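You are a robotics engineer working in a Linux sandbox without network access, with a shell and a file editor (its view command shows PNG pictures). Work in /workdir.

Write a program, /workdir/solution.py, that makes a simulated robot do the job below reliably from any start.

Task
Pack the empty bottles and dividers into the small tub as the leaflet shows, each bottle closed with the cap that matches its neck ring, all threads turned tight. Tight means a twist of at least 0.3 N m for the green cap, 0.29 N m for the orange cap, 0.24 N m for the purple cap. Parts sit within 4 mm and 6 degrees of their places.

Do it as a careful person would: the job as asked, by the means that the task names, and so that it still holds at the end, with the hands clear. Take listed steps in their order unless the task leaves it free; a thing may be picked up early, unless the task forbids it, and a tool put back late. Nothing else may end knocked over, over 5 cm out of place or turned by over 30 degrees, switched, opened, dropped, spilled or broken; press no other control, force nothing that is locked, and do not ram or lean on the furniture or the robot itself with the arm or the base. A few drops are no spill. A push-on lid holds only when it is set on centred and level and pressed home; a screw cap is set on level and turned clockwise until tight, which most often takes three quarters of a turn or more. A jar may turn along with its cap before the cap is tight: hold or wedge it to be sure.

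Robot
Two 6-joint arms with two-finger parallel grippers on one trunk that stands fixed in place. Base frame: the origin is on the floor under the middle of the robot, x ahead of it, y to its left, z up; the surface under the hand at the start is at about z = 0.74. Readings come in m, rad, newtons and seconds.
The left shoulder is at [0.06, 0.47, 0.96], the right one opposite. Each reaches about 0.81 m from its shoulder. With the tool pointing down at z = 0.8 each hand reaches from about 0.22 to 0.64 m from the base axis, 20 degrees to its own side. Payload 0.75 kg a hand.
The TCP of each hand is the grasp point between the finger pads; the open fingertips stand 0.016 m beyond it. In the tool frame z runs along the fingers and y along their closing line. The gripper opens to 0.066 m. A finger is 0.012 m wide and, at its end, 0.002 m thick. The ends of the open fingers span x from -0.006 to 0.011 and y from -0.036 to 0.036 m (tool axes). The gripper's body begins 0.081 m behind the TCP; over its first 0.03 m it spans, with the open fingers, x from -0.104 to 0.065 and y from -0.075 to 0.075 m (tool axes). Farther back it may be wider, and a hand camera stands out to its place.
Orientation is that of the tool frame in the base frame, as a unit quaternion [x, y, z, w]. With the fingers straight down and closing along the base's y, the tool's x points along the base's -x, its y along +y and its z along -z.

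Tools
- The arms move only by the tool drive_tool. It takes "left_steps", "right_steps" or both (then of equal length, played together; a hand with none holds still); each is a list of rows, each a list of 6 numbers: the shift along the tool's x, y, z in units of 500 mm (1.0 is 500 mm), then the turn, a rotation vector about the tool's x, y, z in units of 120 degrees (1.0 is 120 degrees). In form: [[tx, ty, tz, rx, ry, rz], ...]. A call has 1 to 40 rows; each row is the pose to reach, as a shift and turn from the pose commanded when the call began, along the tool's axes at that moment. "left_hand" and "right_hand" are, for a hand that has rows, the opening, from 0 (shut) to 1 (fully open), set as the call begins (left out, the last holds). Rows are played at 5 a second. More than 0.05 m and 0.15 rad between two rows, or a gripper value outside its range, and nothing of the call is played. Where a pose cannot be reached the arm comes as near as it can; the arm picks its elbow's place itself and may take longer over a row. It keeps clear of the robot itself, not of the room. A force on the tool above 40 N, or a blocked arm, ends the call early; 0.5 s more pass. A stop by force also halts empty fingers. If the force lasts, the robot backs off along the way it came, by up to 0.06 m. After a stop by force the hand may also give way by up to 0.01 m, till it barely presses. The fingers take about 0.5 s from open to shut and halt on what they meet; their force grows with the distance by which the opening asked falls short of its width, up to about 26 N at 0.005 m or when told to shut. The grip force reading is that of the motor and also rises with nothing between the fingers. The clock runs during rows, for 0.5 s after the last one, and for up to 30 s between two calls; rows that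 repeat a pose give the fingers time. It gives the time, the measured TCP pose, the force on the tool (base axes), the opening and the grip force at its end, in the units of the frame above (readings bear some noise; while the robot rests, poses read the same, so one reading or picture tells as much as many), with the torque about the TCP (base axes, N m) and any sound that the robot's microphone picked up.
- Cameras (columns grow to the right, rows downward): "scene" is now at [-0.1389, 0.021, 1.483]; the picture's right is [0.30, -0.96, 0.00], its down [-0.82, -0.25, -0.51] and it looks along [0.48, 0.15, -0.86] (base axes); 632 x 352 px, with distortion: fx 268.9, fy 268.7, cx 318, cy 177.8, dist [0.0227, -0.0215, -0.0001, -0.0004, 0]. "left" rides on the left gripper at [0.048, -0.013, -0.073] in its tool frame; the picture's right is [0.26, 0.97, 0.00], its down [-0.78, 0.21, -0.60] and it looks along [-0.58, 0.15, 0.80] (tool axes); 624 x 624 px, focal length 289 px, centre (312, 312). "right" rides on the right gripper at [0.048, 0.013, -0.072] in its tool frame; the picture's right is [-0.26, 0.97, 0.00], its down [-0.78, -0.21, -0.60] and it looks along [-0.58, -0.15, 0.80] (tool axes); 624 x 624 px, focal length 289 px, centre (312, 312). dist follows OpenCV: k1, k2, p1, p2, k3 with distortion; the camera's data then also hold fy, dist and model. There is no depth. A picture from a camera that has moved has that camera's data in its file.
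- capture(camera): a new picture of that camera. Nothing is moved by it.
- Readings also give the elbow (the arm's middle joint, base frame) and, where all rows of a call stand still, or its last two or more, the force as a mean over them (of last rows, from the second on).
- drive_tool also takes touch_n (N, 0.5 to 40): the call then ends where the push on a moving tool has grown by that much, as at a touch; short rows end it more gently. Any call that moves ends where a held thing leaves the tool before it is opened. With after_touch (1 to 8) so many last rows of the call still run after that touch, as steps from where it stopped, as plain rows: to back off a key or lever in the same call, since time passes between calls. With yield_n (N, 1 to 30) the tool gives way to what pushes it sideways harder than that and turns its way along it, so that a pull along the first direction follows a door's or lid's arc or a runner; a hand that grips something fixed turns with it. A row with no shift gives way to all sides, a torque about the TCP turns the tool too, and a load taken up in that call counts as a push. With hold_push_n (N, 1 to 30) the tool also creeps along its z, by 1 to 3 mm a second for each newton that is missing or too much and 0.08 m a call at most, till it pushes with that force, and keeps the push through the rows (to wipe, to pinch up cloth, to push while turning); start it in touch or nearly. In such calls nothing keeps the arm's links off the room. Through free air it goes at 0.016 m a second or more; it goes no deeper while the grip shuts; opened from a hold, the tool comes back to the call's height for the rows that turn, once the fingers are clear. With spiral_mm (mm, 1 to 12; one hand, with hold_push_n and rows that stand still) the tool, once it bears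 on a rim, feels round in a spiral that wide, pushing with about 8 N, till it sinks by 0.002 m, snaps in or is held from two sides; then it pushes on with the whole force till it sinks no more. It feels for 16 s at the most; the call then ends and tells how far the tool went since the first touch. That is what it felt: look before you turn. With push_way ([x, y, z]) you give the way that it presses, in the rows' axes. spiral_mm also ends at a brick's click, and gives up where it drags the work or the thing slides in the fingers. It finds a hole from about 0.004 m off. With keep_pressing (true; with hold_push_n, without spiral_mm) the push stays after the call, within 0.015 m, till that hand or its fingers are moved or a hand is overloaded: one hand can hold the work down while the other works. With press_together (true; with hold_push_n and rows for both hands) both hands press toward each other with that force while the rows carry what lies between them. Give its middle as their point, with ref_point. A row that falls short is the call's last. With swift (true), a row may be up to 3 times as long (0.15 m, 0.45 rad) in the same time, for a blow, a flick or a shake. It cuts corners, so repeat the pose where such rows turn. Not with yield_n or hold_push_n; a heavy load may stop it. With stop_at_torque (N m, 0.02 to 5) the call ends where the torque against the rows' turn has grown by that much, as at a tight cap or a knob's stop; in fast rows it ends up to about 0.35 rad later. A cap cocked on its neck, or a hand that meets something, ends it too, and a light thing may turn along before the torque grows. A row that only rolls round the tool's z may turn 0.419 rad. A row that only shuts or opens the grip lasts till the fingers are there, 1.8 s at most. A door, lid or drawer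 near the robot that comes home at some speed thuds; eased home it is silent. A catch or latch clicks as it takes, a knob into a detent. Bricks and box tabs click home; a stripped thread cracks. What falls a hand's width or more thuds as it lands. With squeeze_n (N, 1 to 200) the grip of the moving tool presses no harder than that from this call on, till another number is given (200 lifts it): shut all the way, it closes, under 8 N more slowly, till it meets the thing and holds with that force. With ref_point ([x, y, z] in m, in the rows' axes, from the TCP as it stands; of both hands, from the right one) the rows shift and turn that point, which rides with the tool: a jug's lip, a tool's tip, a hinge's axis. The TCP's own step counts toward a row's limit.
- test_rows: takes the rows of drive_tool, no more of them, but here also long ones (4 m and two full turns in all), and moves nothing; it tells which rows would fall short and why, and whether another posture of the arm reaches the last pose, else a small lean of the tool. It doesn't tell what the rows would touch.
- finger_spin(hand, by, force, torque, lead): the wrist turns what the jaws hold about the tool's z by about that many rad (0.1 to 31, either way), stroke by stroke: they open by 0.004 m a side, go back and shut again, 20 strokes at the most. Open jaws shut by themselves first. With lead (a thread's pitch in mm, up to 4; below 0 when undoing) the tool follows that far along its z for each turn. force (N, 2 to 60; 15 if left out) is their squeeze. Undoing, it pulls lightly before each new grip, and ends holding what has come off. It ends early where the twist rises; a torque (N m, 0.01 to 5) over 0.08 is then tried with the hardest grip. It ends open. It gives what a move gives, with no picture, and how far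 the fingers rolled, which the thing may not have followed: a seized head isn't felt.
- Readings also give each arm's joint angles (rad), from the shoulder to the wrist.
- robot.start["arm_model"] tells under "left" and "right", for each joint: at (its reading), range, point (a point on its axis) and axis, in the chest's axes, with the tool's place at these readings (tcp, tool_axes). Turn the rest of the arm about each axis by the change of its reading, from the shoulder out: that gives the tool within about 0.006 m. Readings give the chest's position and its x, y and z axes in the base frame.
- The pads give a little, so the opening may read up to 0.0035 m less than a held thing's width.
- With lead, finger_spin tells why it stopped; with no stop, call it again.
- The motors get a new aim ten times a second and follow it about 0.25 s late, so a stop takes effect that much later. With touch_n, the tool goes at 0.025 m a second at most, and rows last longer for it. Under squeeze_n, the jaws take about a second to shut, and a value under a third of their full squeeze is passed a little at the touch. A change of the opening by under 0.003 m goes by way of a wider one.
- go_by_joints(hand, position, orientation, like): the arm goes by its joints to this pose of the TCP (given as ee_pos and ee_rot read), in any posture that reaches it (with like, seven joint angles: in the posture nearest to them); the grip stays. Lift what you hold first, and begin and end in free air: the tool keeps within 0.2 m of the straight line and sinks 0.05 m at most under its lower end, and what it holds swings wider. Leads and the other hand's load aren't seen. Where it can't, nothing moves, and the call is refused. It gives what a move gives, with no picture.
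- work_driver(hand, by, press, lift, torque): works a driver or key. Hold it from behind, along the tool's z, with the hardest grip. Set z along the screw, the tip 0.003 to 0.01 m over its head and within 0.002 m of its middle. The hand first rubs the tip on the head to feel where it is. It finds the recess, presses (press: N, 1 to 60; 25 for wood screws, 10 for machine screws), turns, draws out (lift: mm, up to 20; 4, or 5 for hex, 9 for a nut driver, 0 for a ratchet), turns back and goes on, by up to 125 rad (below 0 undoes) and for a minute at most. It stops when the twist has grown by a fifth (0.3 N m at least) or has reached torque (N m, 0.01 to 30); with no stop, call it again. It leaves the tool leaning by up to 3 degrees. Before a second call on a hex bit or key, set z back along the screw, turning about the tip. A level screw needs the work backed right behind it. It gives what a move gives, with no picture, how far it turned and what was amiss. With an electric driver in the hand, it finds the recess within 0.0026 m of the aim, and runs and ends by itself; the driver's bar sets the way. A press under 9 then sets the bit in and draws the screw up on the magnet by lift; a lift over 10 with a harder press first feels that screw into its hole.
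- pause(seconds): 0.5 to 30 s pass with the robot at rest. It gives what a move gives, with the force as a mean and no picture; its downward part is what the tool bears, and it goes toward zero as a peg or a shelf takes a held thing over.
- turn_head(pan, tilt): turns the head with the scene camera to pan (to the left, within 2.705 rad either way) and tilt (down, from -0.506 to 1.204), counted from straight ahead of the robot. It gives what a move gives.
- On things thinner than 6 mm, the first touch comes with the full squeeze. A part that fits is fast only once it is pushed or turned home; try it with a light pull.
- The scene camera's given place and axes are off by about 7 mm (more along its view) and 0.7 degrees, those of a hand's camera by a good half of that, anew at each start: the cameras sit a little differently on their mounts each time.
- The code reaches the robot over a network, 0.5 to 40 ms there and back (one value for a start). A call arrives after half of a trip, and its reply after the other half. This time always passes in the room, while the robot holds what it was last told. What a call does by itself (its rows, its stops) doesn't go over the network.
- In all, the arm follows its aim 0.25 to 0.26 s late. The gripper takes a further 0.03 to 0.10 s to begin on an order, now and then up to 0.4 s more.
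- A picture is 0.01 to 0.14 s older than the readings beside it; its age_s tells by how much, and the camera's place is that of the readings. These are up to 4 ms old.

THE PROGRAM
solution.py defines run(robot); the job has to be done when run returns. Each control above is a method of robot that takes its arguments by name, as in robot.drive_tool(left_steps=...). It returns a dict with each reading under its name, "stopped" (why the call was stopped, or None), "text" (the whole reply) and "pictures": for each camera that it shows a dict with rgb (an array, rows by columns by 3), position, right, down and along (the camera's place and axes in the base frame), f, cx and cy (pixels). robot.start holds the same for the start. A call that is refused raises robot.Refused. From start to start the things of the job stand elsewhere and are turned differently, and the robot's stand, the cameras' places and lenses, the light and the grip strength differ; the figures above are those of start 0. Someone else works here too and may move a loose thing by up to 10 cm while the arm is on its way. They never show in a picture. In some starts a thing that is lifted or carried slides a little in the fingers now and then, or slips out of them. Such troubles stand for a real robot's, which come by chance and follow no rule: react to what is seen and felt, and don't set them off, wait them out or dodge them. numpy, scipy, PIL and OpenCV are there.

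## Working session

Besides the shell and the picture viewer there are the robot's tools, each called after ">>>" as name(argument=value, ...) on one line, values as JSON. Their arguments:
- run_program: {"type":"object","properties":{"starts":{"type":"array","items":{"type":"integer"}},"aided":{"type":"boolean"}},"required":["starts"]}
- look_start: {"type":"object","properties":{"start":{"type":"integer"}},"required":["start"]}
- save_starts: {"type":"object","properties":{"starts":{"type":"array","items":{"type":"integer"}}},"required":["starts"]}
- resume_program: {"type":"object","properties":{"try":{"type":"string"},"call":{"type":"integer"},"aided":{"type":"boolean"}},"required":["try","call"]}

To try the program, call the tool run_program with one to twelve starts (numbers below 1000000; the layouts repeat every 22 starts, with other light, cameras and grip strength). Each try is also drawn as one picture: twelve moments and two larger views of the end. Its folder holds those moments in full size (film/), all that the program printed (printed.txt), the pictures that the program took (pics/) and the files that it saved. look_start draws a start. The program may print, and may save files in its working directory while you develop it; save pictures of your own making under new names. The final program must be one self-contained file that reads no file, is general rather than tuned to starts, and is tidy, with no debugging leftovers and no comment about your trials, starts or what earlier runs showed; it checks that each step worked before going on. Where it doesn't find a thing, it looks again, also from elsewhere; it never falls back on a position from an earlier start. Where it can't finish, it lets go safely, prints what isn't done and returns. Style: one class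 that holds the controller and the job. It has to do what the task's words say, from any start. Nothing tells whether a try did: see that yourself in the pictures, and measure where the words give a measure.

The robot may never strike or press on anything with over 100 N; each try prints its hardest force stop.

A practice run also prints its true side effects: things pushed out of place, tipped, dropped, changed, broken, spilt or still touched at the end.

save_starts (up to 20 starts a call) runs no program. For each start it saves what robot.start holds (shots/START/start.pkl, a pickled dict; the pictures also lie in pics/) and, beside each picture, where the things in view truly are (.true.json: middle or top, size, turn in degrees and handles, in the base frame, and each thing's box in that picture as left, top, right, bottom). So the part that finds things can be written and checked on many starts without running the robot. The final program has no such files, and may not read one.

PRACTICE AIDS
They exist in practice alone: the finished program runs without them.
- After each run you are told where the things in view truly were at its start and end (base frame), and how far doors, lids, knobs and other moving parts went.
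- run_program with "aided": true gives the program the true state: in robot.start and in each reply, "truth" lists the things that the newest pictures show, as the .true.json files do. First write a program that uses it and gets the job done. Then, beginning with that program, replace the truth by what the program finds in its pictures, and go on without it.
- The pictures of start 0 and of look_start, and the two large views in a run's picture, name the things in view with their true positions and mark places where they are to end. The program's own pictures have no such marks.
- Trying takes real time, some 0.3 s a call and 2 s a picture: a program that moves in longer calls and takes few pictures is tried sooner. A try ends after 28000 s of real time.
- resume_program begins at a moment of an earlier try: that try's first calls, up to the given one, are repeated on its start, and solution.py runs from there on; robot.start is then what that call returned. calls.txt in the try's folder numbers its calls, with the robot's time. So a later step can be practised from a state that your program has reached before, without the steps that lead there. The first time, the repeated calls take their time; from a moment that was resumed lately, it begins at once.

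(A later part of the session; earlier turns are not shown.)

```bash
cd /workdir && wc -l src/* && ls runs | tail -15
```

```text
   178 src/a_geometry.py
   160 src/b_things.py
   238 src/c_pictures.py
    80 src/d_search.py
    37 src/k_class.py
   267 src/m_motion.py
   292 src/n_seeing.py
   272 src/p_handling.py
   165 src/q_tub.py
    33 src/r_dividers.py
    28 src/s_bottles.py
   197 src/t_caps.py
   113 src/u_finish.py
    73 src/z_dev.py
     2 src/z_run.py
  2135 total
030_start34
030_start35
030_start37
031_start19
031_start35
031_start45
031_start46
031_start47
031_start48
031_start49
031_start54
031_start55
031_start58
031_start60
031_start61
```

```bash
cd /workdir && cat src/k_class.py src/m_motion.py
```

```text
class Packer:
    """The controller of both arms, what is known of the table, and the job."""

    def __init__(self, robot):
        self.robot, self.state = robot, robot.start
        self.random = np.random.default_rng(0)
        self.arm = {hand: SimpleNamespace(offset=np.zeros(6), seat=np.eye(4), mount=np.eye(4),
                                          gain=np.ones(3, np.float32), load=None, held=None) for hand in SIDE}
        for hand in SIDE:
            self.forget_command(hand)
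            self.arm[hand].lens = invert(self.read_pose(hand)) @ camera_pose(robot.start['pictures'][hand])
        self.things, self.tub, self.rack = [], None, None
        self.edge, self.back = 0.3, 0.7  # x of the table's near edge and of the leaflet's foot
        self.capper = self.holder = self.station = None

    def all(self, kind, **wanted):
        return [thing for thing in self.things
                if thing.kind == kind and all(getattr(thing, key) == value for key, value in wanted.items())]

    def free_hands(self):
        return [hand for hand in SIDE if self.arm[hand].held is None]

    def cargo(self, thing):
        """What sits in the thing and moves with it."""
        return [other for other in self.things if thing is self.tub and other.place == 'tub']

    def solids(self, *skip):
        """The table, what is stored at its back, and the things that no hand holds."""
        fixed = [block(shift(z=TABLE - 0.5), [2, 2, 0.5]), block(shift(self.back + 0.55, 0, TABLE), [0.5, 2, 0.12])]
        things = [thing for thing in self.things if thing.place not in ('hand', 'lost') and id(thing) not in map(id, skip)]
        return fixed + [solid for thing in things for solid in solids_of(thing)]

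    def move(self, thing, pose):
        """Notes where a thing is; what sits in it goes along."""
        thing.pose = pose
        for other in self.cargo(thing):
            other.pose = pose @ other.seat
    # ---- Moving the arms ----

    def read_joints(self, hand):
        return np.delete(self.state[hand + '_joint angles'], 2)

    def joints(self, hand):
        return self.read_joints(hand) + self.arm[hand].offset

    def read_pose(self, hand):
        pose = shift(*self.state[hand + '_ee_pos'])
        pose[:3, :3] = Rotation.from_quat(self.state[hand + '_ee_rot']).as_matrix()
        return pose

    def correction(self, hand, read_joints):
        """What turns a pose as the motors read it into the true one."""
        return forward(hand, read_joints + self.arm[hand].offset) @ invert(forward(hand, read_joints))

    def pose(self, hand):
        return self.correction(hand, self.read_joints(hand)) @ self.read_pose(hand)

    def goal(self, hand):
        return forward(hand, self.arm[hand].aim)

    def width(self, hand):
        return self.state[hand + '_gripper_width']

    def forget_command(self, hand):
        """After a stop both arms go on from about the measured pose."""
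        arm = self.arm[hand]
        arm.command, arm.aim, arm.way, arm.extra = self.read_pose(hand), self.joints(hand), np.zeros(6), np.zeros(6)
        arm.in_step = False

    def cut_short(self, hand):
        """Whether the last call ended before it was through."""
        hands = list(SIDE) if self.state['stopped'] else [hand] * ('out of reach' in self.state['text'])
        for side in hands:
            self.forget_command(side)
        return bool(hands)

    def play(self, hand, poses, opening=None, **options):
        """Sends commanded poses as rows; tells whether they all ran."""
        arm, rows = self.arm[hand], []
        for start, end in zip([arm.command] + list(poses), poses):
            step = untwist(invert(start) @ end)
            rolls_only = norm(step[:5]) < 1e-4
            rows += list(between(start, end, int(max(norm(step[:3]) / 0.048, norm(step[3:]) / (0.41 if rolls_only else 0.145))) + 1))
        if opening is not None:
            options[hand + '_hand'] = float(np.clip(opening / FULL_OPENING, 0, 1))
        while rows:
            turned = norm(untwist(invert(arm.command) @ np.array(rows[:40]))[:, 3:], axis=1)
            count = int(np.argmax(np.r_[turned, np.pi] > 2.0))
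            steps = untwist(invert(arm.command) @ np.array(rows[:count])) / np.repeat([0.5, rad(120)], 3)
            self.state = self.robot.drive_tool(**{hand + '_steps': steps.tolist()}, **options)
            arm.command, rows = rows[count - 1], rows[count:]
            self.trace(hand)  #dev
            if self.cut_short(hand):
                return False
        return True

    def command_for(self, hand, lead=1):
        """The command that brings the arm to its aim; without the lead for friction, the one that keeps it there."""
        arm = self.arm[hand]
        return forward(hand, arm.aim - arm.offset - lag(hand, arm.aim, lead * arm.way) + lead * arm.extra)

    def follow(self, hand, path, rest=(1, 0), **options):
        """Follows true joint angles row by row, leading each joint by its friction; rest lists the leads at the end."""
        arm, poses = self.arm[hand], []
        arm.aim, arm.way, arm.extra = self.joints(hand), np.zeros(6), np.zeros(6)
        arm.aim += self.wrist_slack(arm.aim, path[0])
        last = arm.aim
        for joints in path:
            moves = abs(joints - last) > 0.0015
            arm.way, last = np.where(moves, np.sign(joints - last), arm.way), np.where(moves, joints, last)
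            if not poses:
                poses.append(self.command_for(hand))
            arm.aim = joints
            poses.append(self.command_for(hand))
        return self.play(hand, poses + [self.command_for(hand, lead) for lead in rest], **options)

    @staticmethod
    def wrist_slack(joints, other):
        """The part of the difference that a nearly straight wrist can take up without turning the tool."""
        idle = np.array([0, 0, 0, 1, 0, -1.0])
        return idle * np.clip(idle @ (other - joints) / 2, -0.05, 0.05) * (abs(joints[4]) < 0.3)

    def glide(self, hand, goal, step=0.02, angle=0.1, **options):
        """Moves the tool along a straight line."""
        start, path = self.pose(hand), [self.joints(hand)]
        way = untwist(invert(start) @ goal)
        for pose in between(start, goal, int(max(norm(way[:3]) / step, norm(way[3:]) / angle)) + 1):
            path.append(nearest_joints(hand, pose, path[-1]))
        return self.follow(hand, path[1:], **options)

    def dip(self, hand, depth):
        """Lowers the tool by the shoulder alone: the other joints stay put, so their friction can't drag it aside."""
        arm, start, poses = self.arm[hand], self.joints(hand)[1], []
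        angle = depth / norm((self.pose(hand)[:3, 3] - SHOULDER[hand])[:2])
        arm.way, arm.extra = np.eye(6)[1], np.zeros(6)
        for part, lead in ((0, 1), (1 / 3, 1), (2 / 3, 1), (1, 1), (1, 1), (1, 0)):
            arm.aim = np.where(arm.way, start + part * angle, arm.aim)
            poses.append(self.command_for(hand, lead))
        self.play(hand, poses)

    def miss(self, hand, goal=None, focus=(0, 0, 0)):
        """Shift (of the focus, a point in the tool frame) and turn that are left to the goal."""
        goal, pose = self.goal(hand) if goal is None else goal, self.pose(hand)
        return np.r_[(goal - pose)[:3] @ np.r_[focus, 1], untwist(goal @ invert(pose))[3:]]

    def settle(self, hand, tolerance=0.0012, focus=(0, 0, 0), tries=4):
        """Nudges the joints that friction has left off their aim."""
        arm, weight = self.arm[hand], np.array([1, 1, 0.6, 0.08, 0.08, 0.08])
        for _ in range(tries):
            error = self.miss(hand, focus=focus) * weight
            if norm(error) < tolerance or norm(error) > 0.03:
                break
            effect = np.array([self.miss(hand, forward(hand, arm.aim + step), focus) * weight - error
                               for step in 0.001 * np.eye(6)]).T / 0.001
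            change = np.linalg.solve(effect.T @ effect + 0.02 ** 2 * np.eye(6), effect.T @ error)
            matter = abs(change) * norm(effect, axis=0)
            chosen = matter > min(tolerance / 2, 0.9 * matter.max())
            onward = np.sign(change) == arm.way
            arm.extra = np.where(chosen, np.where(onward, arm.extra + change, -0.3 * change), arm.extra)
            arm.way = np.where(chosen, np.sign(change), arm.way)
            self.play(hand, [self.command_for(hand, lead) for lead in (1, 1, 1, 0)])
        return norm(self.miss(hand, focus=focus) * weight)

    def grip(self, hand, opening, **options):
        """Sets the opening and gives the fingers time; returns the width that they come to."""
        self.play(hand, [self.arm[hand].command] * 4, opening, **options)
        return self.width(hand)

    def swing(self, hand, goal, **options):
        """Moves all joints evenly; a way through the straight wrist is left to go_by_joints."""
        start = self.joints(hand)
        if min(abs(start[4]), abs(goal[4])) > 0.2 and start[4] * goal[4] > 0:
            poses = forward(hand, np.linspace(start, goal, 9))
            steps = untwist(invert(poses[:-1]) @ poses[1:])
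            count = int(8 * max(norm(steps[:, :3], axis=1).max() / 0.04, norm(steps[:, 3:], axis=1).max() / 0.14)) + 1
            return self.follow(hand, np.linspace(start, goal, count + 1)[1:], **options)
        if options.get('opening') is not None:
            self.grip(hand, options['opening'])
        return all(self.jump(hand, joints) for joints in np.linspace(start, goal, int(abs(goal - start).max() / 0.9) + 2)[1:])

    def jump(self, hand, goal):
        """Goes by the joints; this also pins down the pose that the robot takes as commanded."""
        arm, start = self.arm[hand], self.joints(hand)
        arm.aim, arm.way, arm.extra = goal, np.sign(goal - start) * (abs(goal - start) > 0.02), np.zeros(6)
        command = self.command_for(hand)
        try:
            self.state = self.robot.go_by_joints(
                hand=hand, position=command[:3, 3].tolist(), like=np.insert(goal - arm.offset, 2, 0).tolist(),
                orientation=Rotation.from_matrix(command[:3, :3]).as_quat().tolist())
        except self.robot.Refused as why:
            self.note('refused', why)  #dev
            return self.follow(hand, np.linspace(start, goal, 13)[1:])
        arm.command, arm.in_step = command, True
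        self.trace(hand, 'joints')  #dev
        return not self.cut_short(hand)

    # ---- Planning motions ----

    def arm_solids(self, hand, joints=None):
        elbow, wrist, tip = links(hand, self.joints(hand) if joints is None else joints)
        return [rod(SHOULDER[hand], elbow[:3, 3], 0.04), rod(elbow[:3, 3], wrist[:3, 3], 0.04),
                block(tip @ shift(z=-0.16), [0, 0, 0.07], 0.04), block(tip @ shift(z=-0.09), [0.03, 0.076, 0.016]),
                block(tip @ shift(-0.022, 0, -0.105), [0.082, 0.025, 0.033]),
                block(tip @ shift(z=-0.055), [0.028, self.width(hand) / 2 + 0.029, 0.02]),
                block(tip @ shift(z=-0.01), [0.016, self.width(hand) / 2 + 0.02, 0.026])]

    def clearance(self, hand, joints, opening, solids, load=None):
        """How near hand, forearm and load come to the solids and to the robot's stand, for each posture."""
        elbow, wrist, tip = links(hand, joints)
        balls = hand_balls(opening) if load is None else np.vstack([hand_balls(opening), load])
        forearm = carry(elbow, np.outer([0.05, 0.12, 0.19, 0.25], Z))
        points = np.concatenate([carry(tip, balls[:, :3]), forearm], -2)
        stand = [block(shift(*SHOULDER[hand] - 0.1 * Z), [0, 0, 0.17], 0.11), block(shift(), STAND)]
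        return (gap(points, solids + stand) - np.r_[balls[:, 3], [0.036] * 4]).min(-1)

    @staticmethod
    def strain(hand, paths):
        """Joints and cost (infinite where out of range) of tool paths (n x steps), for both wrist postures."""
        joints, span = inverse(hand, paths)
        room = np.minimum(joints - JOINT_LOW, JOINT_HIGH - joints).min(-1)
        cost = ((np.maximum(span - 0.545, 0) / 0.02) ** 2 + (np.maximum(0.3 - room, 0) / 0.15) ** 2
                + (np.maximum(0.45 - abs(joints[..., 4]), 0) / 0.15) ** 2)
        cost = np.where((span > REACH) | (room < 0.1) | (abs(joints[..., 4]) < 0.12), np.inf, cost).max(-1)
        if paths.shape[1] > 1:
            cost[abs(np.diff(joints, axis=-2)).max((-1, -2)) > 1.3] = np.inf
        return joints, cost

    def choose(self, hand, paths, cost, opening, solids, load=None, margin=0.002, comfort=0.02, like=None):
        """The best of the tool paths that is in reach and clear, or None."""
        like = self.joints(hand) if like is None else like
        joints, strain = self.strain(hand, paths)
        total = (strain + cost + 0.15 * abs(joints[:, :, 0] - like).sum(-1)).ravel()
        joints, order, best = joints.reshape((-1,) + joints.shape[2:]), np.argsort(total), None
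        order = order[np.isfinite(total[order])]
        for batch in np.split(order, range(40, len(order), 40)):
            if not len(batch) or best and total[batch[0]] > best.cost:
                break
            room = self.clearance(hand, joints[batch], opening, solids, load).min(-1)
            rating = np.where(room < margin, np.inf, total[batch] + 6 * np.maximum(1 - room / comfort, 0) ** 2)
            k = rating.argmin()
            if rating[k] < (best.cost if best else np.inf):
                index = batch[k] % len(paths)
                best = SimpleNamespace(hand=hand, index=index, path=paths[index], joints=joints[batch[k]],
                                       cost=rating[k], room=room[k])
        return best

    def route(self, hand, goal, opening, solids):
        """Waypoints in joint space that keep clear on the way to the goal."""
        start, load = self.joints(hand), self.arm[hand].load

        def rate(route):
            way = np.vstack([np.linspace(a, b, int(abs(b - a).max() / 0.07) + 2) for a, b in zip(route, route[1:])])
            room = self.clearance(hand, way, opening, solids, load)
            tips = forward(hand, way)[:, :3, 3]
            wanted = np.minimum.reduce([np.full(len(way), 0.03)] + [
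                room[end] - 0.002 + 0.2 * norm(tips - tips[end], axis=1) for end in (0, -1)])
            return min((room - wanted).min(), (REACH + 0.012 - inverse(hand, forward(hand, way))[1]).min())

        def raised(joints, angle):
            return np.clip(joints - angle * np.array([0, 1, -0.5, 0, 0, 0]), JOINT_LOW + 0.1, JOINT_HIGH - 0.1)

        def opened(joints, part):
            return joints + part * (OPEN_POSTURE - joints) * [0, 1, 1, 1, 1, 0]

        routes = [[start, goal]]
        for change, amount in itertools.product((raised, opened), (0.2, 0.4, 0.7)):
            up, over = change(start, amount), change(goal, amount)
            routes += [[start, (up + over) / 2, goal], [start, over, goal], [start, up, goal], [start, up, over, goal]]
        for change in (raised, opened) * 50:
            amounts = self.random.uniform(0.1, 0.8, 3)
            middle = change((start + goal) / 2, amounts[2]) + self.random.normal(0, 0.35, 6)
            routes.append([start, change(start, amounts[0] / 2), raised(middle, 0), change(goal, amounts[1] / 2), goal])
        best, best_rating = None, -np.inf
        for route in routes:
            rating = rate(route)
            if rating > best_rating:
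                best, best_rating = route, rating
            if rating >= 0:
                break
        self.note('route', len(best), round(best_rating, 4), [f.name for f in traceback.extract_stack()[-5:-2]]) if best_rating < 0 else 0  #dev
        if best_rating < -0.022:
            raise RuntimeError('there is no clear way for the %s arm' % hand)
        return best[1:]

    def travel(self, hand, goal, opening=None):
        """Goes through free air to these joint angles."""
        for _ in range(3):
            if not self.arm[hand].in_step:
                self.jump(hand, self.joints(hand) - [0, 0.025, 0, 0, 0, 0])
            solids = self.solids() + self.arm_solids(OTHER[hand])
            if self.holds(OTHER[hand]):
                solids += solids_of(self.arm[OTHER[hand]].held)
            route = self.route(hand, goal, max(self.width(hand), opening or 0), solids)
            if all(self.swing(hand, joints, opening=opening, rest=(1, 0) * (joints is route[-1])) for joints in route):
                if norm(self.miss(hand, forward(hand, goal))[:3]) < 0.014:
                    return
                self.note('off', self.miss(hand, forward(hand, goal)) * 1000)  #dev
                self.arm[hand].in_step = False
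        raise RuntimeError('the %s arm did not get where it should' % hand)

    def park(self, hand):
        pose = shift(0.27, 0.5 * SIDE[hand], 1.04) @ tool(0.35 * SIDE[hand], 0.1)
        if norm(self.miss(hand, pose)[:3]) > 0.03:
            self.travel(hand, inverse(hand, pose)[0][0])
```

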